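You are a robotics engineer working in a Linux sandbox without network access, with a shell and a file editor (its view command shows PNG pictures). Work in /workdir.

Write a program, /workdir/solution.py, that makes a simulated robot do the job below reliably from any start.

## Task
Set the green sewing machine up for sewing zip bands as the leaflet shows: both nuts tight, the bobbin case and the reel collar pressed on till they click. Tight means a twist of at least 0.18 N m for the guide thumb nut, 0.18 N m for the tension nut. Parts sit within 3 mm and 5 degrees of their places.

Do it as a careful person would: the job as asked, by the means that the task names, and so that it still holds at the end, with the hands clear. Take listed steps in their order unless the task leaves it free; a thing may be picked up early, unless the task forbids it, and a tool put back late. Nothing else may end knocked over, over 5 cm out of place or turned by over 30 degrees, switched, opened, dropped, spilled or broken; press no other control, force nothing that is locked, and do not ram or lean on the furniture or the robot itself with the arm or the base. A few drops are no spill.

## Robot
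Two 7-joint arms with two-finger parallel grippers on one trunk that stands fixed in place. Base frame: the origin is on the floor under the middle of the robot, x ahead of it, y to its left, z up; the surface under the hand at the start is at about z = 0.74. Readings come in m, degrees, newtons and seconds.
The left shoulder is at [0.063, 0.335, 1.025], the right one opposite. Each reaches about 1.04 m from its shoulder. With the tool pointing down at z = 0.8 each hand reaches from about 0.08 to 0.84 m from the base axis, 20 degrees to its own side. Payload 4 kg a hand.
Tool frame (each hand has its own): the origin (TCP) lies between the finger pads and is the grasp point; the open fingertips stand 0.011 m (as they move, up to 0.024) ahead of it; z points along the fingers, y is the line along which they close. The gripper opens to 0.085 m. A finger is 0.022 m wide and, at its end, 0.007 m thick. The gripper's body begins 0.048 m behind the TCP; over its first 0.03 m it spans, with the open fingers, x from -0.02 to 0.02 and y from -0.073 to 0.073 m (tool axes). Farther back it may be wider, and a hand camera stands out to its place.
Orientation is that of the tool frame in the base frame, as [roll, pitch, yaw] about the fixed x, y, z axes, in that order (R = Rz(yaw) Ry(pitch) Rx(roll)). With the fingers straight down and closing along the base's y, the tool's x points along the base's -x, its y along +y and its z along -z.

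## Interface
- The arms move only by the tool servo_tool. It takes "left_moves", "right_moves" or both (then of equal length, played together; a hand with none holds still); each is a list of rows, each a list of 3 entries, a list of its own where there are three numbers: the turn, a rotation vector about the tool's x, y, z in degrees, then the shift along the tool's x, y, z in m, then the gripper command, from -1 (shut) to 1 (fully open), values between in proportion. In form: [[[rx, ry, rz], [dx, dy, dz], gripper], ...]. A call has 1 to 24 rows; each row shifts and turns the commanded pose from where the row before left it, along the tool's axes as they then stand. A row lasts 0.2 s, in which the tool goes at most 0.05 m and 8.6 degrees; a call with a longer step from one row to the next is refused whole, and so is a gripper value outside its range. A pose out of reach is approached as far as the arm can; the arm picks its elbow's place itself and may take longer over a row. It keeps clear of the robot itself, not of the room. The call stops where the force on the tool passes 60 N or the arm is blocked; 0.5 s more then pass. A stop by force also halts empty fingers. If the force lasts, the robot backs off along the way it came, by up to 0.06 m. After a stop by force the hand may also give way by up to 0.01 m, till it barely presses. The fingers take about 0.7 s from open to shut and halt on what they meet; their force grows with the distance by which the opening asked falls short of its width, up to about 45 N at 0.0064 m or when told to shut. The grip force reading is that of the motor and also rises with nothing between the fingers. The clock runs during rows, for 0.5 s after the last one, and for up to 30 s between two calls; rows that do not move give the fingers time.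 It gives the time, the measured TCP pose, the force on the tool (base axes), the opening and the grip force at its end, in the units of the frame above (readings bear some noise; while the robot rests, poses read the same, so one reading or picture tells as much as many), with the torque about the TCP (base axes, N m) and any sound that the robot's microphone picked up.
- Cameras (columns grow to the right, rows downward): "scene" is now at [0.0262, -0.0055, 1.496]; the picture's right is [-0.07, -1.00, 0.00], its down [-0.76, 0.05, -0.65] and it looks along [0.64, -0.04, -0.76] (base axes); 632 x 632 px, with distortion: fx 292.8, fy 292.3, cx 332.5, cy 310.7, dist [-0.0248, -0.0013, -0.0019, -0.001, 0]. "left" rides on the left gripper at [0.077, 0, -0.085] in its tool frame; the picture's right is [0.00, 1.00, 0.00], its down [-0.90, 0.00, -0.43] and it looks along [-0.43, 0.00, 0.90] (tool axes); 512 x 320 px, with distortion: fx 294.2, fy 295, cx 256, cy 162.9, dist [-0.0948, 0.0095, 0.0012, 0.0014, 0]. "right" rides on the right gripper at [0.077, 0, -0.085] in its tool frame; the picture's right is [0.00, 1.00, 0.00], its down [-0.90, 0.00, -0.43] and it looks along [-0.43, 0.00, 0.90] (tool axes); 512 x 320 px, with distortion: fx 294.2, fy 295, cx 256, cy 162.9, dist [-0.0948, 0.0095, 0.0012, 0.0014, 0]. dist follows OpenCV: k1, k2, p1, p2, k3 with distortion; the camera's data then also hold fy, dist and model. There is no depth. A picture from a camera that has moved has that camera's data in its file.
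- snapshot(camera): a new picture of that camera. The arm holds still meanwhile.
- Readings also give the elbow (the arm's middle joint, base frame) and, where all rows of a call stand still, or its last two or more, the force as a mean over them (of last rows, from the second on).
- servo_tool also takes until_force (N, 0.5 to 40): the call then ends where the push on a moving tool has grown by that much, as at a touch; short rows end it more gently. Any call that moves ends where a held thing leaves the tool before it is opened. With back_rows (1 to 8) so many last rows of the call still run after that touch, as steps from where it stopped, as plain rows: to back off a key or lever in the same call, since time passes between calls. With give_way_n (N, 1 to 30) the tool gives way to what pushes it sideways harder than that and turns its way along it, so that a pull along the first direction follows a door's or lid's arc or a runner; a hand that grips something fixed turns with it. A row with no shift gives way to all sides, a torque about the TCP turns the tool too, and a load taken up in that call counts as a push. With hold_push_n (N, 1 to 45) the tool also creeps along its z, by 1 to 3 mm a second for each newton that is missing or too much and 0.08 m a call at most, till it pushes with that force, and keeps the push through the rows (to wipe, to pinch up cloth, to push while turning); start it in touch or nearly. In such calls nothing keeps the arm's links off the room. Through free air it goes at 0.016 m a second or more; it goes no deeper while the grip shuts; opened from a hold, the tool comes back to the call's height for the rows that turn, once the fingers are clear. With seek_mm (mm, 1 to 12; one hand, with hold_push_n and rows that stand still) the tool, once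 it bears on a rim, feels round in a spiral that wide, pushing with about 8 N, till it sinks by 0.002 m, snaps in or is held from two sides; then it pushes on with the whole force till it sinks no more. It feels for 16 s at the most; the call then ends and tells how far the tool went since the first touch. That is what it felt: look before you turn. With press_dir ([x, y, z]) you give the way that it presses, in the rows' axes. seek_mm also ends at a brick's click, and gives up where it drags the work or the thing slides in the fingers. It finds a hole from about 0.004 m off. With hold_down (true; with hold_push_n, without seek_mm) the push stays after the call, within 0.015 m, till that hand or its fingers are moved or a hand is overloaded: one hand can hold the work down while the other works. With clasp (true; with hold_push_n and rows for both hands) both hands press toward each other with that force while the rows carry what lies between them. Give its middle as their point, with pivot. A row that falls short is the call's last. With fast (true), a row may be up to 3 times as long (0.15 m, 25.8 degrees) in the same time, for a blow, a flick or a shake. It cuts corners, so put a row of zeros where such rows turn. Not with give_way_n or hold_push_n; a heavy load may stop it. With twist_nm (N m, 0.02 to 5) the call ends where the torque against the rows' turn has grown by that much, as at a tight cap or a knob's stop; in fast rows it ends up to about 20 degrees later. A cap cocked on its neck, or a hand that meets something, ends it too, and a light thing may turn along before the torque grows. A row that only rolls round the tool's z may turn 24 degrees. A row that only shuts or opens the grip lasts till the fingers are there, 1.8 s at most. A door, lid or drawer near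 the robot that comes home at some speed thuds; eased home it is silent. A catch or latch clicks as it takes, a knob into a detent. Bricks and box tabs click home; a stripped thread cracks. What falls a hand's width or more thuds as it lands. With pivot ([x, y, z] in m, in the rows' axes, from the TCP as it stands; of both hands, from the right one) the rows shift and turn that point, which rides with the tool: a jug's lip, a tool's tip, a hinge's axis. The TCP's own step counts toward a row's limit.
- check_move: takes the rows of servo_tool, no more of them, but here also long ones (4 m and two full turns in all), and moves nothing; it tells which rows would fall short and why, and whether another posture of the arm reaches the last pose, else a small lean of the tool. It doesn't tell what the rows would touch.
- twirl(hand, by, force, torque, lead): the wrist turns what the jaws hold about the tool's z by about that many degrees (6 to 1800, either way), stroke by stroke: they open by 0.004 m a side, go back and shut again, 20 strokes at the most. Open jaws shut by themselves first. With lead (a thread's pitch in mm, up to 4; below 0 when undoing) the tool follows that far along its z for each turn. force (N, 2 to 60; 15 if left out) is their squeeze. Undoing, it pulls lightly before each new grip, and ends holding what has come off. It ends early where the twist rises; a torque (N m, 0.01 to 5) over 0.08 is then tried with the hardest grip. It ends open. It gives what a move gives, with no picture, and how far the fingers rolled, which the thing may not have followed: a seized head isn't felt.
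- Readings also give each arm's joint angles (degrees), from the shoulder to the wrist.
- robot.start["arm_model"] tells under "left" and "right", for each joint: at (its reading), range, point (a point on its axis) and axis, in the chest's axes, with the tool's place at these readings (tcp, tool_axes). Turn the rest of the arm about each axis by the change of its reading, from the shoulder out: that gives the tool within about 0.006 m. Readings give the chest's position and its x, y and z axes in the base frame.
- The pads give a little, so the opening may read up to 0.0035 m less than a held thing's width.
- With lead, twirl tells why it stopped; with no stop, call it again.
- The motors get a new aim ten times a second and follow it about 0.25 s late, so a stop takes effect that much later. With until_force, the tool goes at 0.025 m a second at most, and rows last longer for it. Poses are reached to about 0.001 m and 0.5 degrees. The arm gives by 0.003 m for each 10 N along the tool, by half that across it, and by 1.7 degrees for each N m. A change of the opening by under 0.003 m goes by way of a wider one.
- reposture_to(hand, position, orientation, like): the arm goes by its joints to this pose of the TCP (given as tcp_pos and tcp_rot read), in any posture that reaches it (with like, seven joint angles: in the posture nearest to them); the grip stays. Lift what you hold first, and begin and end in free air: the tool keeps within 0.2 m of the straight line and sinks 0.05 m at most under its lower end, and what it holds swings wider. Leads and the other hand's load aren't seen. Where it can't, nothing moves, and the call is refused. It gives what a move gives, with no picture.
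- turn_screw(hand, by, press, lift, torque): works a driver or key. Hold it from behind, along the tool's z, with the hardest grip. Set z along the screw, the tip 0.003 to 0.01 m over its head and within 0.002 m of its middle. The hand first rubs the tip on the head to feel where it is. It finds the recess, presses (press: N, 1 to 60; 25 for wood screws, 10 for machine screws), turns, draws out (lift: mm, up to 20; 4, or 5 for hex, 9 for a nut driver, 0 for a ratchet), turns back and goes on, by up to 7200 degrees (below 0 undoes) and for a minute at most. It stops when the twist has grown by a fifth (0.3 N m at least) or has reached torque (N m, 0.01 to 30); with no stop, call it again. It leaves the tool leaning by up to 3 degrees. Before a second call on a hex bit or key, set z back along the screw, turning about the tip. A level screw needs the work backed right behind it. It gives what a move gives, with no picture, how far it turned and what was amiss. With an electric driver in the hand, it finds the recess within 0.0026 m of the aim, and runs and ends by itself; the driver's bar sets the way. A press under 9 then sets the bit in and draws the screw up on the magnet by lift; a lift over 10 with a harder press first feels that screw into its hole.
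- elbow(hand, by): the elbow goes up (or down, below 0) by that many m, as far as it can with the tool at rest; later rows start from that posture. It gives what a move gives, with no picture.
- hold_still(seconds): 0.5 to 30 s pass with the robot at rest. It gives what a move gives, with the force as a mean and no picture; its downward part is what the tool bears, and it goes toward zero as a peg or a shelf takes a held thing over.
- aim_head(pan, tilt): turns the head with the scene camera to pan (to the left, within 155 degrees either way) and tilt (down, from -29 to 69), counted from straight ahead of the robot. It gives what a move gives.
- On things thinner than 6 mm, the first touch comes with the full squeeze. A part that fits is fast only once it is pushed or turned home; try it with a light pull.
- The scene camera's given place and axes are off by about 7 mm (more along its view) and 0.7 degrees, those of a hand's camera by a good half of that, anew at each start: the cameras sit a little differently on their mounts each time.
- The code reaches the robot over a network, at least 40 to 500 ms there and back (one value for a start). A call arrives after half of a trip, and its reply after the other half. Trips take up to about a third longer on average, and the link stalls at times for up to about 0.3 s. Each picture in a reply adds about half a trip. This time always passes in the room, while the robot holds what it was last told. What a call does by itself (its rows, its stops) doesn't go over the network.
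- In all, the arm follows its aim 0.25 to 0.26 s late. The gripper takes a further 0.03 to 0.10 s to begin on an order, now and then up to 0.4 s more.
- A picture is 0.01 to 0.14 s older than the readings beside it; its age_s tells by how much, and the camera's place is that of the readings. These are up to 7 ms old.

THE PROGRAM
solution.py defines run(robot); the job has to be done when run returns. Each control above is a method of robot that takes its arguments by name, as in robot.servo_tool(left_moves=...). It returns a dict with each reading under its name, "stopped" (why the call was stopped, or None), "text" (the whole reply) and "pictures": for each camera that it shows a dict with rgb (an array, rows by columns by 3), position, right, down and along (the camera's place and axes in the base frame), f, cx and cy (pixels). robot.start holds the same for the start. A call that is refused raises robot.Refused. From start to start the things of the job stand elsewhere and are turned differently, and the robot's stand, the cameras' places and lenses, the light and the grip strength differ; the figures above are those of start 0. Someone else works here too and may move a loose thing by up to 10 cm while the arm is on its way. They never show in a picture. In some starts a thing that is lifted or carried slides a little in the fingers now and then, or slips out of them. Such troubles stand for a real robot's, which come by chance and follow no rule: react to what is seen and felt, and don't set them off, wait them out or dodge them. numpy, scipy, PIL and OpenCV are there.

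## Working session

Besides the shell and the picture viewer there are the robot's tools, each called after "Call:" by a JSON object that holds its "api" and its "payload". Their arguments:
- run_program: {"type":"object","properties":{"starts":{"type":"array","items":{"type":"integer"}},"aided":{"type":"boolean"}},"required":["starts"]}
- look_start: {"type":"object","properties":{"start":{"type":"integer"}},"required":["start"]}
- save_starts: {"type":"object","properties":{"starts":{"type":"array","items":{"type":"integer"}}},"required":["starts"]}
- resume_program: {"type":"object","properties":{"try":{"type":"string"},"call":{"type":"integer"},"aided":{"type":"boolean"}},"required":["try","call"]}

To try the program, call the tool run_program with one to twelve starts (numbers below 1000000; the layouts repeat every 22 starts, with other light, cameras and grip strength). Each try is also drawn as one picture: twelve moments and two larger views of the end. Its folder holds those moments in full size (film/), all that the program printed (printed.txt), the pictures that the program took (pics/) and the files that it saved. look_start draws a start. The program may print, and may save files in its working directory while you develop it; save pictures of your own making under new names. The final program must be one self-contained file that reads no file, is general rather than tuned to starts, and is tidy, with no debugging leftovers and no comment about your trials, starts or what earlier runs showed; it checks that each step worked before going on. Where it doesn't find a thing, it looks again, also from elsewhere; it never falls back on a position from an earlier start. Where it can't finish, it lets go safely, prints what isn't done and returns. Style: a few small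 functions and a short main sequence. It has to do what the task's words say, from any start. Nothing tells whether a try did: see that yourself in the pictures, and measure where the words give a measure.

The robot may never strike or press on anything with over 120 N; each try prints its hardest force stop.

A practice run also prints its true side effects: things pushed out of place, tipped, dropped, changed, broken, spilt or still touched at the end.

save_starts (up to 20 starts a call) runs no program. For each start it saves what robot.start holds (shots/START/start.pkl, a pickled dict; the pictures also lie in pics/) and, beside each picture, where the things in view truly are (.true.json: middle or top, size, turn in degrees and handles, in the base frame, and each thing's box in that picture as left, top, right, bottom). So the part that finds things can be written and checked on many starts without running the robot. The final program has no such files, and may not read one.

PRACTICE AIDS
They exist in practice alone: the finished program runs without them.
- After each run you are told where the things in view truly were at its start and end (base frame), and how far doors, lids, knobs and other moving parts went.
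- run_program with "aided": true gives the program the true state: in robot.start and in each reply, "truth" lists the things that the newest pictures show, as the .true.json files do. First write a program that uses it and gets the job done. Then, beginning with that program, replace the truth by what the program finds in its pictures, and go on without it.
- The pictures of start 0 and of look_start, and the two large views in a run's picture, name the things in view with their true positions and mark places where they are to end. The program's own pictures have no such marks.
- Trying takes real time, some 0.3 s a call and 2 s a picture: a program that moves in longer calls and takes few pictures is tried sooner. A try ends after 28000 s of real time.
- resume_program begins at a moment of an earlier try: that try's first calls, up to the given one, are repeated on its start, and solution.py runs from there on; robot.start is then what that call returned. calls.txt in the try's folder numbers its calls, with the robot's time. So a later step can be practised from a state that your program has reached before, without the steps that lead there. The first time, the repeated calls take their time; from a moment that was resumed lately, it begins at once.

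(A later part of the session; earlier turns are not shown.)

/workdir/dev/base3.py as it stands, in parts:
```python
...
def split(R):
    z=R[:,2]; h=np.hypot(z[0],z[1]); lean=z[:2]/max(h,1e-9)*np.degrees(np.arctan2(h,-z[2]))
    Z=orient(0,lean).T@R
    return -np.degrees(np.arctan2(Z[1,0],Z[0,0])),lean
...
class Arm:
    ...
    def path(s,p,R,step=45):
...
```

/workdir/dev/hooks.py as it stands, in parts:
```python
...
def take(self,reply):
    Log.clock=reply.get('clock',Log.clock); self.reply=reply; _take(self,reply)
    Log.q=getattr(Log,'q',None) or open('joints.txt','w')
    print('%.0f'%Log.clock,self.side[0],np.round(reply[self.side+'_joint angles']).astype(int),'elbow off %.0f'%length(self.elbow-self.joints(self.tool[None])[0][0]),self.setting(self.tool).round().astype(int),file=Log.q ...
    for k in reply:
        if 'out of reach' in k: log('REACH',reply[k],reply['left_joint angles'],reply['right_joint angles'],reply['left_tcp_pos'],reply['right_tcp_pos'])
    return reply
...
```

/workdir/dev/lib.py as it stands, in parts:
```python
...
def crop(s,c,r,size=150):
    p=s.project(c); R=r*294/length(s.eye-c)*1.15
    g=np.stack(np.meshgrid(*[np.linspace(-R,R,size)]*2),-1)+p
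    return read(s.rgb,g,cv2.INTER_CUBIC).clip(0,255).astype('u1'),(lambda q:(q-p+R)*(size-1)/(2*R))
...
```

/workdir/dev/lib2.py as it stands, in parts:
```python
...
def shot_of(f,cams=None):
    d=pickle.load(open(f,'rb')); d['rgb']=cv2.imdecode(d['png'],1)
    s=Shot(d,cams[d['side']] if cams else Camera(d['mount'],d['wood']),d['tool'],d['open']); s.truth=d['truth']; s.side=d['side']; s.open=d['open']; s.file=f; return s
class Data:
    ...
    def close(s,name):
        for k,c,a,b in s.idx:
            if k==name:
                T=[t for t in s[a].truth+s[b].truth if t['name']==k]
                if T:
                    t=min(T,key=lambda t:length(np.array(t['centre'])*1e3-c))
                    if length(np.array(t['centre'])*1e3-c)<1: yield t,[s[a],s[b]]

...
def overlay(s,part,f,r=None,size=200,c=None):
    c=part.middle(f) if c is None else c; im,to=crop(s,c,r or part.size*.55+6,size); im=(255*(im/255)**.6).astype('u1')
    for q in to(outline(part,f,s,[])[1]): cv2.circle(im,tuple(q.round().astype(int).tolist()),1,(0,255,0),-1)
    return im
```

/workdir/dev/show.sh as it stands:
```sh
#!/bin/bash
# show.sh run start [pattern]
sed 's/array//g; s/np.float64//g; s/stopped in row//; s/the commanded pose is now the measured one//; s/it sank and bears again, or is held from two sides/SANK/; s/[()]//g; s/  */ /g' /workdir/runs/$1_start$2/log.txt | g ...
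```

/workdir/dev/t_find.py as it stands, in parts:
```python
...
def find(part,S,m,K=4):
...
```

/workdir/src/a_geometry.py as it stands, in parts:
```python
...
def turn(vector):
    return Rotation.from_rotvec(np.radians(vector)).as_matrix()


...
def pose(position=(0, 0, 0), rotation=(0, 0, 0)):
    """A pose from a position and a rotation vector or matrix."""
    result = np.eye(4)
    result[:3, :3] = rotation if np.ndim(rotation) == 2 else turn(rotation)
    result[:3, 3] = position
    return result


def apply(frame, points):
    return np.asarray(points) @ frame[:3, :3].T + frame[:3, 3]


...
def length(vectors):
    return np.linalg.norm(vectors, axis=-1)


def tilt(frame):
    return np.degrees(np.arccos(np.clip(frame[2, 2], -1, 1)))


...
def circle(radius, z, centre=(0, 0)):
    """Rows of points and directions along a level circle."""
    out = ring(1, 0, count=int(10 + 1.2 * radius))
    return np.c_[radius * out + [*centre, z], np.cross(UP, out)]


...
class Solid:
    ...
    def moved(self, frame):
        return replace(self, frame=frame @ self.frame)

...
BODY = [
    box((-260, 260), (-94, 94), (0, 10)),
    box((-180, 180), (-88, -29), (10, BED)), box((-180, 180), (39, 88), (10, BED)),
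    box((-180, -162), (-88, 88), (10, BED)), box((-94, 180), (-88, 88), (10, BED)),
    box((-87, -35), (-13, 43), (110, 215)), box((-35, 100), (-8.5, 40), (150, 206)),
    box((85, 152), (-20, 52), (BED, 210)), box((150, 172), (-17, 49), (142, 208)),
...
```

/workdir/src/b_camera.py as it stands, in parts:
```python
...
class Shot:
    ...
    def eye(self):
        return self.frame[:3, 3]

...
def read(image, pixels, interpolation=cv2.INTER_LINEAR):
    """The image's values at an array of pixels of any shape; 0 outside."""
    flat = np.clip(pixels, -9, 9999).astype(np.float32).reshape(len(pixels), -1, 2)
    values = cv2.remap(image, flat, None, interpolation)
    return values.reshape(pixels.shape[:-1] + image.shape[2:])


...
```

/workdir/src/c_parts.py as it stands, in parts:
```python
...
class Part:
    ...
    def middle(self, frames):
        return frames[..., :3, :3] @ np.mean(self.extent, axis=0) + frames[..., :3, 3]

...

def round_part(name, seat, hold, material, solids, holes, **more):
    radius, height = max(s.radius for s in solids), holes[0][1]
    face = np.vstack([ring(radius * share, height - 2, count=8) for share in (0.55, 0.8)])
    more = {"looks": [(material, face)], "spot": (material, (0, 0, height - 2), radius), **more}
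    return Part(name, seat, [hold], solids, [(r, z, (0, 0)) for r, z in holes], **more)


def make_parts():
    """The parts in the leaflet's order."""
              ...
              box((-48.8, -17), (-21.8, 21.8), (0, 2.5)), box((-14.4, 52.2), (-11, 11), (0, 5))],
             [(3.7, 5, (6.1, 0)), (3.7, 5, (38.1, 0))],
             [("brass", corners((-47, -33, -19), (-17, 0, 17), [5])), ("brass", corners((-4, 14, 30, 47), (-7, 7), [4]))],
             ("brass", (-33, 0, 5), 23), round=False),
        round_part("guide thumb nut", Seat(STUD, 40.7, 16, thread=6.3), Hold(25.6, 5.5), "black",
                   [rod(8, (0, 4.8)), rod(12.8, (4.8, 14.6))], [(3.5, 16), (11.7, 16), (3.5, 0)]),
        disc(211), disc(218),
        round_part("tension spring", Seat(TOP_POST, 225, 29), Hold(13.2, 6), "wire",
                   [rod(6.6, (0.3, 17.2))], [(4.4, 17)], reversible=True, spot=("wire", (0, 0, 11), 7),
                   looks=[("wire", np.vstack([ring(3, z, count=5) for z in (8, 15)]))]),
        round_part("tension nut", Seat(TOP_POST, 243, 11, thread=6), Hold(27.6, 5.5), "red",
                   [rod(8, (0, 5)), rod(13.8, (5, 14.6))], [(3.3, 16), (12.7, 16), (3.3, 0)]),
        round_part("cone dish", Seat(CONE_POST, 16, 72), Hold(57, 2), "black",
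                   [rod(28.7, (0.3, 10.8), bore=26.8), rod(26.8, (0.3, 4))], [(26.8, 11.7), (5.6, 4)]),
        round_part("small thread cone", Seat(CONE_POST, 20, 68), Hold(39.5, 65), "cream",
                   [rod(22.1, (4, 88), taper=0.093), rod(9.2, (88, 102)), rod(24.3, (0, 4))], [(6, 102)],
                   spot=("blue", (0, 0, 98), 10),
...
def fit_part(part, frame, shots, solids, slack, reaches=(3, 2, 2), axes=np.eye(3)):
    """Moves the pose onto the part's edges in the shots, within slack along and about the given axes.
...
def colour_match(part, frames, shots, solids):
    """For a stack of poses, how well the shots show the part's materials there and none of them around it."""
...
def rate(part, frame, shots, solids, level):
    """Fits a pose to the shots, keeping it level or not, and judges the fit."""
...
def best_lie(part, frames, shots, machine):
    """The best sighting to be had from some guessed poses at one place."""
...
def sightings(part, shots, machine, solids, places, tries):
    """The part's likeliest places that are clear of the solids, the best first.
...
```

Call:
{"api": "run_program", "payload": {"starts": [3], "aided": true}}

```text
start 3: the program ran to its end; ended at 329 s after 97 calls; force stops 0; side effects: none; picture: runs/036_start3/film.png
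truly, at the start (base frame, m): large bobbin middle [0.537, 0.36, 0.761], turned -93.0 degrees; bay cover plate middle [0.699, 0.261, 0.755], turned -79.0 degrees; zip guide middle [0.711, -0.566, 0.747], turned 161.0 degrees; tension disc middle [0.522, -0.404, 0.759], turned -87.0 degrees; tension disc middle [0.526, -0.471, 0.759], turned -87.0 degrees; tension spring middle [0.512, 0.191, 0.749], turned 83.0 degrees; cone dish middle [0.662, -0.4, 0.761], turned -87.0 degrees; small thread cone middle [0.804, -0.207, 0.791], turned 36.0 degrees; zip reel middle [0.747, 0.097, 0.755], turned -16.0 degrees; bobbin case middle [0.439, 0.195, 0.746], turned 31.0 degrees; guide thumb nut middle [0.875, -0.233, 0.748], turned -59.0 degrees; tension nut middle [0.439, 0.066, 0.748], turned -73.0 degrees; reel collar middle [0.599, 0.122, 0.756], turned 143.0 degrees; parts block middle [0.605, 0.324, 0.748], turned -93.0 degrees
truly, at the end (base frame, m): large bobbin middle [0.537, 0.36, 0.761], turned -93.0 degrees; bay cover plate middle [0.699, 0.261, 0.755], turned -79.0 degrees; zip guide middle [0.711, -0.566, 0.747], turned 161.0 degrees; tension disc middle [0.522, -0.404, 0.759], turned -87.0 degrees; tension disc middle [0.526, -0.471, 0.759], turned -87.0 degrees; tension spring middle [0.512, 0.191, 0.749], turned 83.0 degrees; cone dish middle [0.662, -0.4, 0.761], turned -87.0 degrees; small thread cone middle [0.804, -0.207, 0.791], turned 36.0 degrees; zip reel middle [0.747, 0.097, 0.755], turned -16.0 degrees; bobbin case middle [0.439, 0.195, 0.746], turned 31.0 degrees; guide thumb nut middle [0.875, -0.233, 0.748], turned -59.0 degrees; tension nut middle [0.439, 0.066, 0.748], turned -73.0 degrees; reel collar middle [0.599, 0.122, 0.756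], turned 143.0 degrees; scrap tray middle [0.567, 0.57, 0.752], turned -90.0 degrees; brass thumb nut middle [0.587, 0.775, 0.86], turned -90.0 degrees
```

```bash
cd /workdir && cat runs/036_start3/log.txt; tr -s ' ' < runs/036_start3/joints.txt | sed 's/elbow off/e/' | awk 'NR<=30 || NR>84'
```

```text
[ 108] REACH row 1 [31.7, 41.4, 22.8, 53.7, -8.3, 63.0, -15.3] [-15.5, 1.9, 21.0, 94.6, -0.8, 83.6, 36.6] [0.7361, 0.1097, 1.0419] [0.3297, -0.5201, 1.1011]
[ 117] REACH row 1 [36.4, 32.5, 32.9, 64.0, -16.8, 87.9, -96.9] [-15.5, 1.9, 21.0, 94.6, -0.8, 83.6, 36.6] [0.5592, 0.1545, 1.0551] [0.3297, -0.5201, 1.1011]
[ 158] REACH row 1 [-5.6, 1.8, 31.2, 94.9, -1.0, 83.7, 37.1] [28.3, 31.0, 16.8, 63.4, -8.5, 86.6, -103.4] [0.3291, 0.5195, 1.0999] [0.5593, -0.1529, 1.056]
[ 190] REACH row 1 [31.8, 41.2, 23.2, 54.3, -8.7, 62.6, -14.9] [-19.4, 1.9, 16.8, 94.9, -0.5, 82.9, 36.4] [0.7357, 0.1115, 1.0412] [0.3299, -0.521, 1.0987]
[ 200] REACH row 1 [25.6, 30.9, 12.0, 63.1, -6.2, 86.5, -104.4] [-19.4, 1.9, 16.8, 94.9, -0.5, 82.9, 36.4] [0.5597, 0.1538, 1.0562] [0.3299, -0.521, 1.0987]
[ 239] REACH row 1 [-23.3, 1.9, 12.7, 94.7, -0.4, 83.2, 36.1] [35.3, 32.0, 30.6, 64.1, -15.8, 87.4, -98.0] [0.3293, 0.5198, 1.0998] [0.5593, -0.1536, 1.0554]
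[ 279] REACH row 1 [30.3, 31.2, 20.5, 63.8, -10.2, 86.6, -101.9] [-7.3, 1.8, 29.6, 94.6, -1.0, 83.8, 37.1] [0.5593, 0.1542, 1.0553] [0.3296, -0.5204, 1.1017]
[ 314] REACH row 1 [-15.2, 2.1, 21.1, 94.8, -0.6, 83.4, 36.4] [40.2, 17.9, 16.9, 92.0, 6.8, 48.3, -28.3] [0.3301, 0.5199, 1.099] [0.5665, -0.1305, 1.041]
0 l [ 8 12 -18 83 4 86 154] e 23 [ 422 181 1105 0 0 0]
0 r [ 23 -1 -5 80 0 100 152] e 3 [ 327 -185 1192 360 0 0]
7 l [-26 2 10 94 0 84 36] e 3 [ 330 520 1100 180 0 0]
14 r [-27 2 8 94 0 84 36] e 2 [ 330 -520 1100 180 0 0]
16 l [-22 -9 5 114 -7 62 30] e 9 [ 349 441 1059 180 15 0]
19 l [-21 3 7 105 -13 54 35] e 2 [ 461 481 1064 180 22 0]
22 l [-14 12 4 95 -11 49 23] e 5 [ 566 442 1061 180 25 0]
24 l [-16 25 4 79 -14 51 26] e 8 [ 662 482 1061 180 28 0]
27 l [ -7 33 5 68 -11 50 15] e 8 [ 746 421 1048 180 30 0]
30 l [ 27 41 12 54 0 62 -20] e 21 [ 738 111 1042 180 25 0]
33 l [ 38 18 14 92 8 48 -30] e 21 [ 567 130 1040 180 25 0]
38 l [ 35 32 29 64 -15 87 -99] e 52 [ 559 154 1056 270 0 0]
43 l [ 51 2 9 108 11 60 -47] e 2 [ 368 121 1040 180 15 0]
48 l [32 41 -1 42 1 96 58] e 9 [ 560 16 1066 90 0 0]
52 l [-8 2 29 95 -1 83 37] e 4 [ 329 520 1100 180 0 0]
55 r [-31 -9 -2 114 -8 62 31] e 7 [ 348 -441 1059 180 15 0]
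57 r [-30 3 -2 104 -13 54 34] e 6 [ 461 -481 1063 180 22 0]
60 r [-20 13 -5 94 -7 49 20] e 9 [ 566 -441 1062 180 25 0]
62 r [-21 25 -4 79 -8 49 22] e 11 [ 662 -481 1059 180 28 0]
65 r [-11 33 -2 68 -5 50 12] e 7 [ 745 -422 1048 180 30 0]
68 r [ 24 40 6 54 6 62 -22] e 9 [ 737 -111 1042 180 25 0]
71 r [ 33 18 7 92 12 49 -33] e 8 [ 566 -131 1042 180 25 0]
76 r [ 31 31 22 64 -11 87 -101] e 39 [ 559 -154 1055 90 0 0]
81 r [ 45 2 2 108 12 60 -47] e 2 [ 368 -120 1040 180 15 0]
86 r [ 28 42 -10 42 7 97 55] e 20 [ 562 -16 1066 270 0 0]
90 r [-16 2 21 94 -1 84 37] e 5 [ 330 -520 1101 180 0 0]
93 l [ 1 -11 24 115 -2 61 24] e 36 [ 348 441 1059 180 15 0]
95 l [ -1 3 29 105 -15 54 36] e 11 [ 461 482 1062 180 22 0]
98 l [ 4 13 25 95 -18 51 28] e 31 [ 567 441 1062 180 25 0]
100 l [ -4 25 23 79 -25 53 34] e 45 [ 662 481 1060 180 28 0]
279 l [ 30 31 20 64 -10 87 -102] e 38 [ 559 154 1055 270 0 0]
284 l [ 43 2 1 108 11 60 -47] e 3 [ 368 121 1040 180 15 0]
289 l [ 28 42 -12 42 8 97 54] e 24 [ 561 15 1066 90 0 0]
293 l [-15 2 21 95 -1 83 36] e 4 [ 330 520 1099 180 0 0]
296 r [ 1 -11 23 115 -1 62 23] e 35 [ 347 -440 1060 180 15 0]
299 r [ -1 3 29 105 -14 54 36] e 11 [ 461 -481 1063 180 22 0]
301 r [ 3 13 25 95 -18 51 29] e 31 [ 566 -440 1061 180 25 0]
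304 r [ -3 25 24 80 -26 53 34] e 46 [ 661 -481 1059 180 28 0]
306 r [ 3 34 24 68 -26 52 25] e 51 [ 746 -422 1050 180 30 0]
310 r [ 35 42 31 54 -16 64 -11] e 58 [ 736 -111 1042 180 25 0]
312 r [ 55 20 38 92 -4 48 -19] e 63 [ 567 -131 1042 180 25 0]
314 r [ 40 18 17 92 7 48 -28] e 26 [ 566 -130 1041 180 25 0]
319 r [ 36 32 32 64 -16 88 -98] e 60 [ 558 -154 1056 90 0 0]
324 r [ 54 2 12 108 11 59 -48] e 2 [ 368 -121 1039 180 15 0]
329 r [32 42 0 42 0 97 58] e 4 [ 560 -17 1066 270 0 0]
```

```bash
cd /workdir && dev/show.sh 034 16 | awk '/tension spring/{f=1} f' | cut -c1-150 | head -30; cat dev/lib.py | head -50; ls runs/034_start10/s*.pkl | wc -l;  ls runs/034_start16/s*.pkl | wc -l
```

```text
[1076] inspect tension spring [486. 271. 748.] -> [483.1, 270. , 756. ], 0, 'sure 0.45', 'shots', 69, 'true', [ 1.8, 1. , -7.6], 0, None
[1076] MOVE fit tension spring left w 13.2 lean 12 tilt 0 [484, 271, 788, 60, -6, -10] 16 0.0 0.0 -> [601, -85, 997, 151, 11, -6] 10 0.5 0.0
[1083] hover tension spring support 0.44 [ 0.3 -0.5 -0. ]
[1089] TROUBLE tension spring it slipped out of the fingers
[1092] opening 4.4 force [-0.9 0.5 0.2]
[1105] inspect tension spring [484. 271. 740.] -> None
[1223] inspect tension spring [ 291. -695. 748.] -> None
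[1223] inspect tension spring [592. 48. 759.] -> None
[1234] TROUBLE tension spring no camera gets a view of it
[1250] inspect tension spring [ 291. -695. 748.] -> None
[1366] inspect tension spring [ 291. -695. 748.] -> None
[1366] inspect tension spring [592. 48. 759.] -> None
[1377] inspect tension spring [602. -85. 965.] -> None
[1394] inspect tension spring [ 291. -695. 748.] -> None
[1508] inspect tension spring [ 291. -695. 748.] -> None
[1519] inspect tension spring [ 479. -696. 748.] -> None
[1519] inspect tension spring [592. 48. 759.] -> None
[1529] TROUBLE tension spring no camera gets a view of it
[1545] inspect tension spring [ 291. -695. 748.] -> None
[1556] inspect tension spring [ 479. -696. 748.] -> None
[1679] inspect tension spring [ 290. -695. 748.] -> None
[1679] inspect tension spring [592. 48. 759.] -> None
[1705] inspect tension spring [602. -85. 965.] -> None
[1719] inspect tension spring [ 290. -695. 748.] -> None
[1837] inspect tension spring [ 538. -696. 748.] -> None
[1848] inspect tension spring [ 291. -696. 748.] -> None
[1848] inspect tension spring [592. 48. 759.] -> None
[1873] inspect tension spring [602. -85. 965.] -> None
[1883] inspect tension spring [ 538. -696. 748.] -> None
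[1895] inspect tension spring [ 291. -696. 748.] -> None
import glob,sys,pickle,time
sys.path.insert(0,'/workdir')
from dev.data import *
DEBUG={}
for f in sorted(glob.glob('/workdir/src/[a-y]_*.py')): exec(compile(open(f).read(),f,'exec'))
NOM=pose([76.7,0,-84.3],np.array([[0,1,0],[-np.cos(np.radians(25.46)),0,-np.sin(np.radians(25.46))],[-np.sin(np.radians(25.46)),0,np.cos(np.radians(25.46))]]).T)
TT=pickle.load(open('/workdir/dev/truth.pkl','rb'))
def load(n,cal=True):
    cams={s:Camera(NOM.copy()) for s in('left','right')}
    m=None
    if cal:
        c=pickle.load(open('/workdir/dev/cal.pkl','rb'))[n]; m=c[0]; cams['left'].mount,cams['right'].mount=c[1:]
    S=[Shot(s,cams[s['side']],pose(s['tcp'],s['rot']),s['open']) for s in survey(n)]; learn_wood(S[:6]); learn_wood(S[6:])
    return S,m
def old_shots():
    c=pickle.load(open('/workdir/dev/cal.pkl','rb'))[0]; S0,_=load(0); cams={'left':S0[0].camera,'right':S0[-1].camera}; out=[]
    for f in sorted(glob.glob('/workdir/runs/0[012]*_start0/shot_*.pkl')):
        s=pickle.load(open(f,'rb'))
        if not s.get('truth') or 'rot' not in s or np.ndim(s['rot'])!=2: continue
        sh=Shot(s,cams[s['side']],pose(np.array(s['tcp'])*1e3,s['rot']),s['open']*1e3); T=s['truth']
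        sh.truth=T.get('things',[]) if isinstance(T,dict) else T; sh.file=f[14:]; sh.open=s['open']*1e3; out.append(sh)
    return out,c[0]
def crop(s,c,r,size=150):
    p=s.project(c); R=r*294/length(s.eye-c)*1.15
    g=np.stack(np.meshgrid(*[np.linspace(-R,R,size)]*2),-1)+p
    return read(s.rgb,g,cv2.INTER_CUBIC).clip(0,255).astype('u1'),(lambda q:(q-p+R)*(size-1)/(2*R))
NAMES=['bobbin case','large bobbin','bay cover plate','zip guide','guide thumb nut','tension disc','tension spring','tension nut','cone dish','small thread cone','zip reel','reel collar']
143
242
```

```bash
cd /workdir && cat > dev/lib3.py <<'E'
from lib2 import *
def log(*a): pass
def things(shot):
    T=getattr(shot,'truth',None) or []
    return T.get('things',[]) if isinstance(T,dict) else T
def S(run,n,i): return shot_of('/workdir/runs/%03d_start%d/s%03d.pkl'%(run,n,i))
def truth(s,name): return [t for t in things(s) if t['name']==name]
def machine(run,n):
    l=open('/workdir/runs/%03d_start%d/log.txt'%(run,n)).read(); v=l[l.index('machine')+9:]; v=np.array(v[:v.index(']')].split(),float)
    return pose(v,[0,0,-90])
def P(name): return next(p for p in make_parts() if p.name==name)
def gam(im): return (255*(im/255)**.7).astype('u1')
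E
python - <<'E'
import sys; sys.path.insert(0,'dev')
from lib3 import *
ims=[]
for i in (69,70,71,72,73):
    s=S(34,16,i); t=truth(s,'tension spring'); print(i,t and (t[0]['centre'],t[0]['tilt'],t[0]['yaw']),s.eye.round())
    ims.append(gam(crop(s,np.multiply(t[0]['centre'],1e3),35,300)[0]))
n=0
for i in range(50,143):
    s=S(34,10,i); t=truth(s,'guide thumb nut')
    if t and length(s.eye-np.multiply(t[0]['centre'],1e3))<260 and n<5 and t[0]['centre'][0]<0.45:
        print(i,(t[0]['centre'],t[0]['tilt'],t[0]['yaw']),s.eye.round()); n+=1
        ims.append(gam(crop(s,np.multiply(t[0]['centre'],1e3),35,300)[0]))
while len(ims)%5: ims.append(ims[0]*0)
cv2.imwrite('v/a.png',np.vstack([np.hstack(ims[i:i+5]) for i in range(0,len(ims),5)])[...,::-1])
E
```

```text
69 ([0.485, 0.271, 0.757], 0, -54.0) [485. 270. 937.]
70 ([0.485, 0.271, 0.757], 0, -54.0) [405. 206. 904.]
71 ([0.485, 0.271, 0.757], 0, -54.0) [453. 218. 931.]
72 ([0.472, 0.275, 0.747], 90, -104.0) [484. 271. 928.]
73 ([0.472, 0.275, 0.747], 90, -104.0) [405. 205. 897.]
52 ([0.384, -0.114, 0.753], 90, -23.0) [430. -75. 927.]
53 ([0.384, -0.114, 0.753], 90, -23.0) [ 352. -143.  896.]
54 ([0.384, -0.114, 0.753], 90, -23.0) [ 385. -114.  935.]
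55 ([0.384, -0.114, 0.753], 90, -23.0) [287. -78. 901.]
75 ([0.384, -0.114, 0.753], 90, -23.0) [430. -76. 928.]
```

View /workdir/v/a.png

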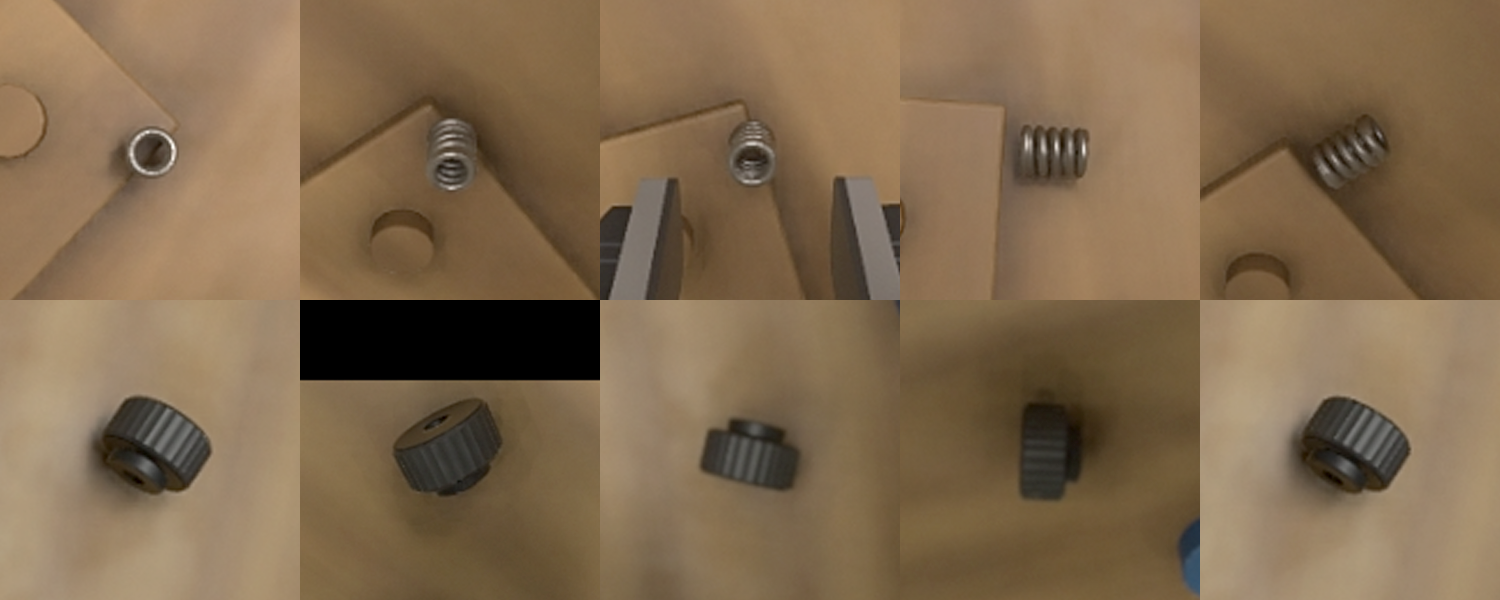

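```bash
cd /workdir && cat > /tmp/t1.py <<'E'
import sys; sys.path.insert(0,'/workdir/dev')
from lib3 import *
ims=[]
for n,name,ids in((16,'tension spring',(69,70)),(16,'tension spring',(72,73)),(10,'guide thumb nut',(54,55)),(10,'guide thumb nut',(52,53))):
    V=[S(34,n,i) for i in ids]; p=P(name); m=machine(34,n); body=[b.moved(m) for b in BODY]; t=truth(V[0],name)[0]; c=np.multiply(t['centre'],1e3)
    print(name,ids,c,t['tilt'])
    R=[]
    for yaw in range(0,360,10) if t['tilt'] else [0]:
        f=pose(c,turn([0,0,yaw])@turn([t['tilt'],0,0]))@pose(-np.mean(p.extent,0)); R.append(rate(p,f,V,body,not t['tilt']))
    b=max(R,key=lambda r:r.sure); f,sup,am=fit_part(p,b.pose,V,body,[1e-3]*6,(2,))
    print('  true: sure %.2f ev %.1f sup %.2f amount %.1f colour %.2f'%(b.sure,b.evidence,sup,am,colour_match(p,b.pose[None],V,body)[0]),p.middle(b.pose).round(1),round(tilt(b.pose)))
    ims+=[overlay(s,p,b.pose,size=250) for s in V]
    G=sightings(p,V,m,[],3,20)
    for g in G: print('  found: %.2f %.1f'%(g.sure,g.evidence),p.middle(g.pose).round(1),round(tilt(g.pose)))
    ims+=[overlay(s,p,G[0].pose,size=250,c=c) for s in V]
cv2.imwrite('/workdir/v/a.png',np.vstack([np.hstack(ims[i:i+4]) for i in range(0,len(ims),4)])[...,::-1])
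E
python /tmp/t1.py
```

```text
tension spring (69, 70) [485. 271. 757.] 0
  true: sure 0.49 ev 5.4 sup 0.50 amount 28.1 colour 0.69 [484.8 271.3 758.6] 0
  found: 0.47 4.7 [483.6 270.2 762.5] 0
  found: 0.05 -1.7 [722.3 167.6 764.9] 0
  found: 0.00 -0.0 [697.4 169.1 736.6] 90
tension spring (72, 73) [472. 275. 747.] 90
  true: sure 0.35 ev 1.1 sup 0.38 amount 22.2 colour 0.56 [472.1 275.5 747.2] 92
  found: 0.21 -2.0 [474.7 275.3 746.1] 93
  found: 0.00 -2.5 [695.7 200.5 736.7] 91
  found: 0.00 -0.0 [721.8 196.8 764.6] 0
guide thumb nut (54, 55) [ 384. -114.  753.] 90
  true: sure 0.30 ev 0.2 sup 0.33 amount 39.0 colour 0.41 [ 384.4 -114.9  753.2] 86
  found: 0.31 0.2 [ 384.4 -115.   753. ] 87
  found: 0.07 -4.8 [ 377.8 -302.2  762.5] 24
  found: 0.06 -4.9 [ 381.7 -312.6  756.5] 24
guide thumb nut (52, 53) [ 384. -114.  753.] 90
  true: sure 0.50 ev 11.6 sup 0.54 amount 59.2 colour 0.37 [ 384.1 -113.7  753.8] 90
  found: 0.49 11.4 [ 384.1 -113.8  753.9] 90
  found: 0.11 -3.3 [588.1 -21.9 776.9] 20
  found: 0.11 -2.4 [604.3  -8.8 784. ] 180
```

View /workdir/v/a.png

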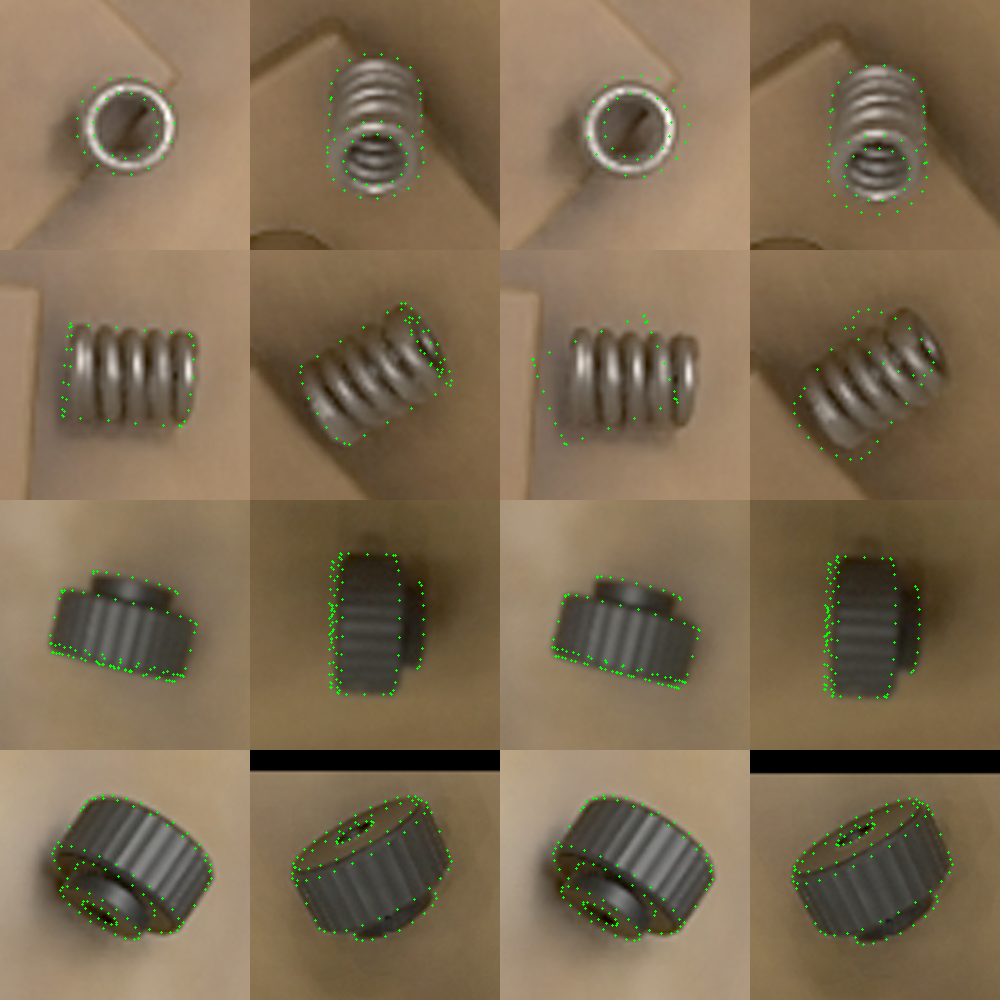

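```bash
cd /workdir && cat > dev/sum.py <<'E'
import sys,re,glob,numpy as np
num=lambda s:[float(x) for x in re.findall(r'-?\d+\.?\d*',s)]
for f in sorted(glob.glob('/workdir/runs/%03d_start*/log.txt'%int(sys.argv[1]))):
    out=[]; last=''
    for l in open(f):
        l=re.sub(r'\s+',' ',re.sub(r'array|np.float64|[()]','',l)).strip(); t=l[:l.find(']')+1].replace(' ',''); b=l[l.find(']')+2:]
        show=False
        if b.startswith('in hand'):
            v=num(b[b.index('support'):]); show=v[0]<0.3 or np.abs(v[1:4]).max()>2.4 or v[4]>4 or (len(v)>8 and (np.abs(v[5:8]).max()>2 or v[8]>3))
        elif b.startswith('seated'):
            v=num(b[b.index('support'):]); show=v[0]<0.35 or np.abs(v[1:4]).max()>2 or v[4]>4 or (len(v)>8 and (np.abs(v[5:8]).max()>2 or v[8]>2))
        elif b.startswith('hover'): show=num(b[b.index('support'):])[0]<0.35
        elif b.startswith('gripped'):
            v=num(b); show=abs(v[2])>1.2 or abs(v[3])>2
        elif b.startswith('twists'): show='-t' in sys.argv
        elif b.startswith('pressed'): show='pop' in b or 'snap' not in b
        elif b.startswith('sought'): show='sank' not in b or 'pop' in b; b=b[:60]
        elif b.startswith('inspect'):
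            if 'None' in b[-5:] and 'sure' not in b: show=True
            else:
                v=num(b[b.index('sure'):]); show=v[0]<0.4 or (len(v)>4 and np.abs(v[2:5]).max()>2.2)
        elif re.match('TROUBLE|STOCK|Trace|END|slid',b) or (b.startswith('REACH') and not b.startswith('REACH row 1 [')): show=True
        if show and b!=last: out.append(t+' '+(b[:150] if b.startswith('REACH') else b[:125])); last=b
    print('==',f.split('/')[-2]); n=int(sys.argv[2]) if len(sys.argv)>2 else 14
    print('\n'.join(out[:n]))
E
python dev/sum.py 34 14 -t | grep -v "inspect.*-> None"
```

```text
== 034_start10
[284] TROUBLE bay cover plate it slipped out of the fingers
[575] TROUBLE guide thumb nut it slipped out of the fingers
[740] TROUBLE guide thumb nut the right arm was stopped: right hand out of reach, approached as far as the arm can
[1146] END
== 034_start12
[338] in hand bay cover plate shot 36 support 0.38 [ 0.9 0.1 -0.4] tilt 0.5 true [ 0.6, -0.5, 1.4], 5, 0.1
[372] sought short 0.1 [-0.1 -0.5] None
[827] twists [ 5 20 19 21 23 32 18 27 40] at 2189
[925] TROUBLE tension disc it slipped out of the fingers
[998] sought short -0.6 [-0.3 0.8] None
[1043] gripped off [ 0.3 1.3 -1.3] opening 0.0 [0.1 0.2 0. ]
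[1306] twists [11 10 14 8 12 12 19 16 17 29 21 19 30 37] at 2199
[1400] TROUBLE small thread cone it slipped out of the fingers
[1438] in hand small thread cone shot 85 support 0.50 [-2.9 -0. 0.8] tilt 1.2 true [-0.9, -0. , 0.3], 0, None
[1557] END
== 034_start16
[169] TROUBLE bobbin case it slipped out of the fingers
[944] twists [11 11 11 16 10 24 21 26] at 2200
[953] twists [38 20 37] at 2219
[1076] inspect tension spring [486. 271. 748.] -> [483.1, 270. , 756. ], 0, 'sure 0.45', 'shots', 69, 'true', [ 1.8, 1. , -7.6], 0, 
[1089] TROUBLE tension spring it slipped out of the fingers
[1234] TROUBLE tension spring no camera gets a view of it
== 034_start18
[330] TROUBLE bay cover plate it slipped out of the fingers
[986] twists [ 8 12 7 19 3] at 2240
[1028] twists [ 7 11 1 -2 4 -2 21 22 21 27 25 26 14 18 18 21] at 2361
[1060] twists [13 9 16 7 11 23 23 35] at 2471
[1235] hover tension spring support 0.27 [-0.1 -1.2 -0. ]
[1235] TROUBLE tension spring it is no longer where it was seen
[1271] hover tension spring support 0.26 [ 0.5 -0.8 -0. ]
[1271] TROUBLE tension spring it is no longer where it was seen
[1634] twists [14 24 29 23 26 23 22 19 15 24 13 10 5 20 27 36] at 2223
[1722] sought short 1.0 [-1.2 -0.5] None
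[1929] END
== 034_start19
[312] in hand bay cover plate shot 35 support 0.33 [0.6 0.1 0.2] tilt 0.2 true [1.1, 0.5, 1.4], 4, -0.1
[358] hover zip guide support 0.01 [-0. -0.7 -0. ]
[358] TROUBLE zip guide it is no longer where it was seen
[854] twists [11 7 15 15 17 19 21 22 31] at 2202
[878] twists [14 19 10 10 9 1 15 18 23 23 24 21 24 19 14 16 13 7 6 20] at 2253
[904] twists [16 19 17 13 11 6 5 5 26 24 26 21 23 24 26 17 11 10 -2 1] at 2304
[929] twists [20 27 17 19 15 12 13 0 12 20 22 25 24 14 19 17 10 14 12 6] at 2355
[949] twists [23 30 27 18 8 14 13 4 5 14 24 31 28] at 2388
[1420] twists [11 12 6 8 11 16 14 21 19 12 30 39 32] at 2189
[1458] gripped off [-0.3 -0.1 -1.8] opening 0.6 [0.1 0.2 0.2]
[1519] TROUBLE small thread cone it slipped out of the fingers
[1642] sought short 0.1 [-0.4 0.6] None
[1707] END
== 034_start20
[676] twists [13 16 23 19 19 22 22 30 38] at 2205
[1032] twists [ 6 8 7 12 8 14 18 13 22 17 22 31 27 35] at 2193
[1323] END
== 034_start3
[919] twists [11 20 14 20 32 30] at 2195
[1112] TROUBLE tension disc the right arm was stopped: right hand out of reach, approached as far as the arm can
[1195] END
== 034_start6
[492] sought short -0.3 [1. 1.5] None
[559] gripped off [-1.2 -0.4 -1.5] opening -0.3 [ 0.2 -0.1 0. ]
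[945] twists [24] at 2201
[965] twists [24 36 22] at 2285
[1421] twists [ 9 7 10 10 11 14 7 15 22 14 18 22 32 29] at 2195
[1681] in hand reel collar shot 86 support 0.47 [-2. 0.4 -0.8] tilt 1.1 true [ 0.9, -0.2, -2.7], 1, None
[1699] END
```

```bash
cd /workdir && python - <<'E'
def sub(f,a,b,n=1):
    s=open(f).read(); assert s.count(a)>=1,(f,a); open(f,'w').write(s.replace(a,b) if n==0 else s.replace(a,b,n))
f='src/c_parts.py'
sub(f,'''def round_part(name, seat, hold, material, solids, holes, **more):''','''class Spring(Part):
    """A part that shows as coils of wire."""
    COILS, MIDDLE, WIRE = np.linspace(1.2, 16.8, 5), 5.4, 1.1

    def edges(self, eye):
        rows = np.vstack([circle(self.MIDDLE, z) for z in self.COILS])
        across = np.cross(rows[:, 3:], eye - rows[:, :3])
        points = np.vstack([rows[:, :3] + across * side * self.WIRE / length(across)[:, None] for side in (1, -1)])
        x, y, z = (points + np.arange(1, 20)[:, None, None] * (eye - points) / length(eye - points)[:, None]).T
        gaps = np.hypot(np.hypot(x, y) - self.MIDDLE, abs(z[..., None] - self.COILS).min(-1))
        free = gaps.min(1) > self.WIRE - 0.15
        return points[free], np.tile(rows[:, 3:], (2, 1))[free]


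def round_part(name, seat, hold, material, solids, holes, kind=Part, **more):''')
sub(f,'return Part(name, seat, [hold]','return kind(name, seat, [hold]')
sub(f,'''[(4.4, 17)], reversible=True,''','''[(4.4, 17)], Spring, reversible=True,''')
E
cat > dev/springs.py <<'E'
from lib3 import *
# all pairs of close views of the spring with truth
def pairs():
    out=[]
    for n in range(22):
        D=Data(n)
        for t,V in D.close('tension spring'): out.append(('d%d'%n,t,V,D.m))
    import re
    for f in sorted(glob.glob('/workdir/runs/03[1-9]_start*/log.txt')):
        run,n=map(int,re.findall(r'(\d+)_start(\d+)',f)[0])
        for l in open(f):
            k=re.search(r"inspect tension spring.*'shots', (\d+)",l)
            if k:
                V=[S(run,n,int(k[1])+i) for i in(0,1)]; T=truth(V[0],'tension spring')
                if T: out.append(('r%d_%d'%(run,n),T[0],V,machine(run,n)))
    V=[S(34,16,i) for i in(72,73)]; out.append(('lying16',truth(V[0],'tension spring')[0],V,machine(34,16)))
    return out
E
cat > /tmp/t2.py <<'E'
import sys; sys.path.insert(0,'/workdir/dev')
from springs import *
A=pairs(); p=P('tension spring'); print(len(A),[(a[0],a[1]['tilt']) for a in A if a[1]['tilt']>3])
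def tp(t,V,body):
    c=np.multiply(t['centre'],1e3); R=[]
    for yaw in range(0,180,10) if t['tilt']>3 else [0]:
        R.append(rate(p,pose(c,turn([0,0,yaw])@turn([t['tilt'],0,0]))@pose([0,0,-9]),V,body,t['tilt']<=3))
    return max(R,key=lambda r:r.sure),c
for z0,z1,mid,w in[(1.2,16.8,5.4,1.1),(1.5,16.5,5.4,1.1),(1.8,16.2,5.4,1.1),(1.5,16.5,5.4,1.35),(1.5,16.5,5.1,1.35),(1.5,16.5,5.4,.9),(1.5,16.5,5.7,1.1),(1.5,16.5,5.1,1.1)]:
    Spring.COILS,Spring.MIDDLE,Spring.WIRE=np.linspace(z0,z1,5),mid,w
    r=[tp(t,V,[b.moved(m) for b in BODY]) for _,t,V,m in A]
    s=np.array([x.sure for x,c in r]); e=np.array([apply(x.pose,[0,0,9])-c for x,c in r])
    print(z0,z1,mid,w,'sure mean %.2f min %.2f'%(s.mean(),s.min()),'lying',s[[a[1]['tilt']>3 for a in A]].round(2),'err',e.mean(0).round(1),e.std(0).round(1))
E
python /tmp/t2.py
```

```text
37 [('lying16', 90)]
1.2 16.8 5.4 1.1 sure mean 0.49 min 0.40 lying [0.4] err [-0.2  0.3  0.3] [0.4 0.4 0.7]
1.5 16.5 5.4 1.1 sure mean 0.48 min 0.42 lying [0.5] err [-0.3  0.2  0.4] [0.4 0.3 0.7]
1.8 16.2 5.4 1.1 sure mean 0.47 min 0.41 lying [0.4] err [-0.3  0.3  0.3] [0.4 0.3 0.7]
1.5 16.5 5.4 1.35 sure mean 0.47 min 0.37 lying [0.4] err [-0.1  0.5 -0.2] [0.4 0.4 0.8]
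1.5 16.5 5.1 1.35 sure mean 0.44 min 0.36 lying [0.4] err [-0.3  0.3  0.1] [0.4 0.3 0.6]
1.5 16.5 5.4 0.9 sure mean 0.51 min 0.39 lying [0.5] err [-0.4  0.1  0.7] [0.4 0.4 0.7]
1.5 16.5 5.7 1.1 sure mean 0.46 min 0.39 lying [0.4] err [-0.3  0.3  0.3] [0.4 0.4 0.7]
1.5 16.5 5.1 1.1 sure mean 0.47 min 0.40 lying [0.4] err [-0.3  0.2  0.5] [0.4 0.3 0.7]
```

```bash
cd /workdir && sed -i 's/np.linspace(1.2, 16.8, 5), 5.4, 1.1/np.linspace(1.4, 16.6, 5), 5.4, 1.0/' src/c_parts.py && cat > /tmp/t3.py <<'E'
import sys; sys.path.insert(0,'/workdir/dev')
from springs import *
from multiprocessing import Pool
A=pairs(); p=P('tension spring')
def job(i):
    k,t,V,m=A[i]; c=np.multiply(t['centre'],1e3)
    G=sightings(p,V,m,[],3,20); G.append(best_lie(p,[pose(c-[1,1,9])],V,m))
    g=max(G,key=lambda g:g.evidence if g.sure>.31 else g.sure-9); e=apply(g.pose,[0,0,9])-c
    far=[x.sure for x in G if length(p.middle(x.pose)-c)>25]
    return k,round(g.sure,2),e.round(1),round(tilt(g.pose)),round(max(far,default=0),2),[gam(overlay(s,p,g.pose,size=200,c=c)) for s in V]
R=Pool(2).map(job,range(len(A)))
for r in R:
    if r[1]<.42 or abs(r[2]).max()>1.4 or r[4]>.25 or r[3]>3: print(*r[:5])
print(np.mean([r[1] for r in R]))
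R.sort(key=lambda r:r[1]); ims=sum([r[5] for r in R[:7]+[r for r in R if r[0]=='lying16']],[])
cv2.imwrite('/workdir/v/a.png',np.vstack([np.hstack(ims[i:i+8]) for i in range(0,len(ims),8)])[...,::-1])
E
OMP_NUM_THREADS=1 python /tmp/t3.py
```

```text
d8 0.47 [-1.6  0.2  0.1] 0 0.17
d15 0.52 [0.1 0.3 1.8] 0 0.11
r31_21 0.48 [ 0.  -0.1  1.5] 0 0.15
r31_21 0.52 [ 0.1 -0.5  1.7] 0 0.18
r34_20 0.48 [-0.3 -0.4  1.7] 0 0.13
lying16 0.24 [ 5.4 -1.5  2.4] 85 0.01
0.49162162162162154
```

View /workdir/v/a.png

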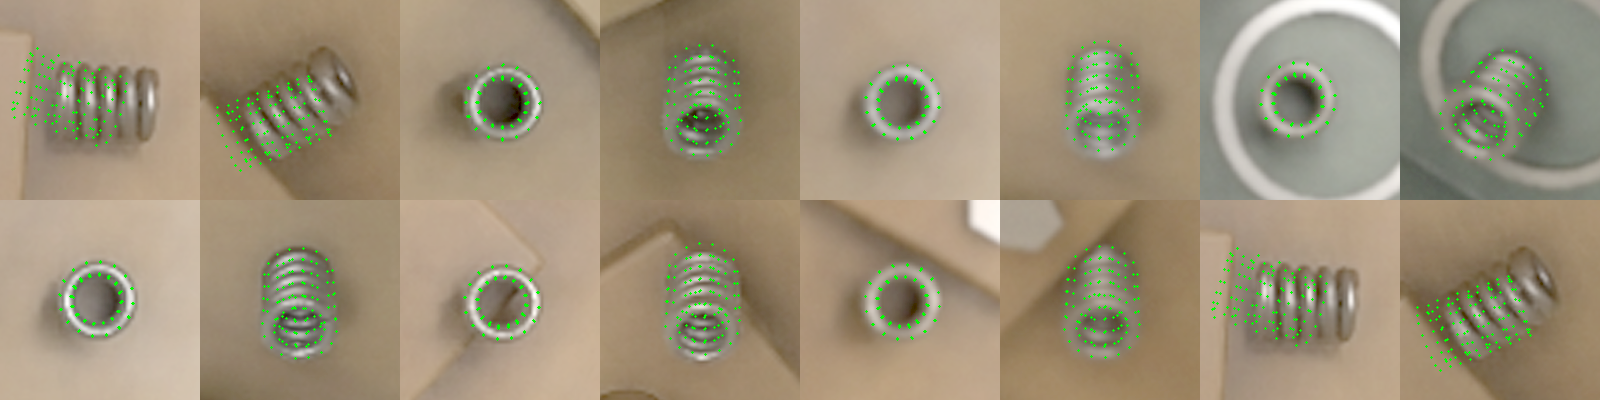

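```bash
cd /workdir && for f in 031:7 034:10 034:12 034:16 034:18 034:19; do echo == $f; dev/show.sh ${f%:*} ${f#*:} | grep -v -E "hover|opening|gripped" | grep -B1 -A2 "slipped" | sed "s/'sure/sure/; s/, 'shots.*'true'/ true/" | cut -c1-140; done
```

```text
== 031:7
[ 323] MOVE fit bay cover plate left w 35.4 lean -12 tilt 0 [719, 309, 778, 330, 10, -6] 16 1.2 0.0 -> [592, 61, 803, 270, 0, -12] 10 0.0 0.
[ 345] TROUBLE bay cover plate it slipped out of the fingers
[ 363] inspect bay cover plate [729. 303. 740.] -> [731.8, 303.5, 748. ], 0, sure 0.83' true, [ 0.2, 0.5, -0.1], 0, -0.0
[ 363] MOVE fit bay cover plate left w 35.4 lean -18 tilt 0 [720, 309, 778, 336, 16, -7] 16 1.7 0.0 -> [592, 61, 803, 270, 0, -18] 10 0.0 0.
== 034:10
[ 265] MOVE set_down bay cover plate left w 35.4 lean 0 tilt 0 [716, 281, 776, 184, 0, 0] 16 0.0 0.0 -> [412, 20, 768, 0, 0, 0] 10 0.3 0.0
[ 284] TROUBLE bay cover plate it slipped out of the fingers
[ 299] inspect bay cover plate [728. 281. 740.] -> [726.1, 280.8, 748. ], 0, sure 0.73' true, [-0.1, 0.2, -0.1], 0, 0.2
[ 299] MOVE set_down bay cover plate left w 35.4 lean 0 tilt 0 [714, 280, 776, 184, 0, 0] 16 0.0 0.0 -> [412, 20, 768, 0, 0, 0] 10 0.3 0.0
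--
[ 540] MOVE set_down guide thumb nut right w 25.6 lean 45 tilt 180 [589, -377, 767, 327, 38, -24] 16 7.5 0.0 -> [392, 8, 766, 135, 32, -32] 
[ 575] TROUBLE guide thumb nut it slipped out of the fingers
[ 627] inspect guide thumb nut [430. -78. 740.] -> None
[ 740] TROUBLE guide thumb nut the right arm was stopped: right hand out of reach, approached as far as the arm can
== 034:12
[ 896] MOVE fit tension disc right w 32 lean 6 tilt 0 [528, -371, 781, 50, -4, -5] 16 0.0 0.0 -> [601, 14, 983, 216, 5, 3] 10 0.0 0.0
[ 925] TROUBLE tension disc it slipped out of the fingers
[ 943] inspect tension disc [ 399. -176. 740.] -> [ 400. , -174.6, 740. ], 0, sure 0.75' true, [-0. , -0.4, -0.4], 0, None
[ 943] MOVE fit tension disc right w 32 lean -12 tilt 0 [401, -175, 766, 180, -12, 0] 16 0.0 0.0 -> [601, 15, 984, 346, 12, -3] 10 0.0 0.0
--
[1379] MOVE fit small thread cone right w 39.5 lean -12 tilt 0 [557, -486, 829, 178, -12, 0] 16 0.0 0.0 -> [607, -203, 849, 66, 5, 11] 10 0.
[1400] TROUBLE small thread cone it slipped out of the fingers
[1413] inspect small thread cone [ 557. -487. 740.] -> [ 558.7, -483.8, 740. ], 0, sure 0.75' true, [ 0.3, -0.2, 0. ], 0, None
[1413] MOVE fit small thread cone right w 39.5 lean -12 tilt 0 [558, -484, 829, 43, 9, 8] 16 0.0 0.0 -> [607, -203, 849, 66, 5, 11] 10 0.0 0
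== 034:16
[ 144] MOVE set_down bobbin case left w 33.5 lean 0 tilt 15 [533, 226, 772, 84, 1, 14] 16 0.0 0.0 -> [400, -40, 767, 0, 0, 0] 10 0.0 0.0
[ 169] TROUBLE bobbin case it slipped out of the fingers
[ 194] inspect bobbin case [401. -41. 740.] -> [411.4, -15.9, 740. ], 0, sure 0.66' true, [-0.4, -0.1, -0.5], 0, None
[ 194] MOVE fit bobbin case left w 33.5 lean -12 tilt 0 [412, -16, 769, 180, -12, 0] 16 0.0 0.0 -> [592, 49, 787, 241, -6, -11] 5 6.4 0.0
--
[1076] MOVE fit tension spring left w 13.2 lean 12 tilt 0 [484, 271, 788, 60, -6, -10] 16 0.0 0.0 -> [601, -85, 997, 151, 11, -6] 10 0.5 0.0
[1089] TROUBLE tension spring it slipped out of the fingers
[1105] inspect tension spring [484. 271. 740.] -> None
[1223] inspect tension spring [ 291. -695. 748.] -> None
== 034:18
[ 305] MOVE fit bay cover plate left w 35.4 lean -32 tilt 0 [381, 296, 770, 272, 1, -32] 16 0.1 0.0 -> [592, 17, 803, 270, 0, -32] 10 0.0 0.
[ 330] TROUBLE bay cover plate it slipped out of the fingers
[ 365] inspect bay cover plate [521. 56. 750.] -> [429.8, 197.8, 740. ], 0, sure 0.72' true, [ 0.2, 0.2, -0.1], 0, -0.1
[ 365] MOVE fit bay cover plate left w 35.4 lean -32 tilt 0 [429, 217, 770, 272, 1, -32] 16 0.2 0.0 -> [592, 17, 803, 270, 0, -32] 10 0.0 0.
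== 034:19
[1500] MOVE fit small thread cone right w 39.5 lean 25 tilt 0 [799, 0, 830, 190, 25, 4] 16 0.0 0.0 -> [605, -206, 850, 248, 9, 23] 10 0.0 0.
[1519] TROUBLE small thread cone it slipped out of the fingers
[1534] inspect small thread cone [803. -0. 740.] -> [803.5, -2.1, 740. ], 0, sure 0.64' true, [0.4, 0.1, 0. ], 0, None
[1534] MOVE fit small thread cone right w 39.5 lean 25 tilt 0 [800, -3, 830, 189, 25, 4] 16 0.0 0.0 -> [605, -206, 850, 248, 9, 23] 10 0.0 0
```

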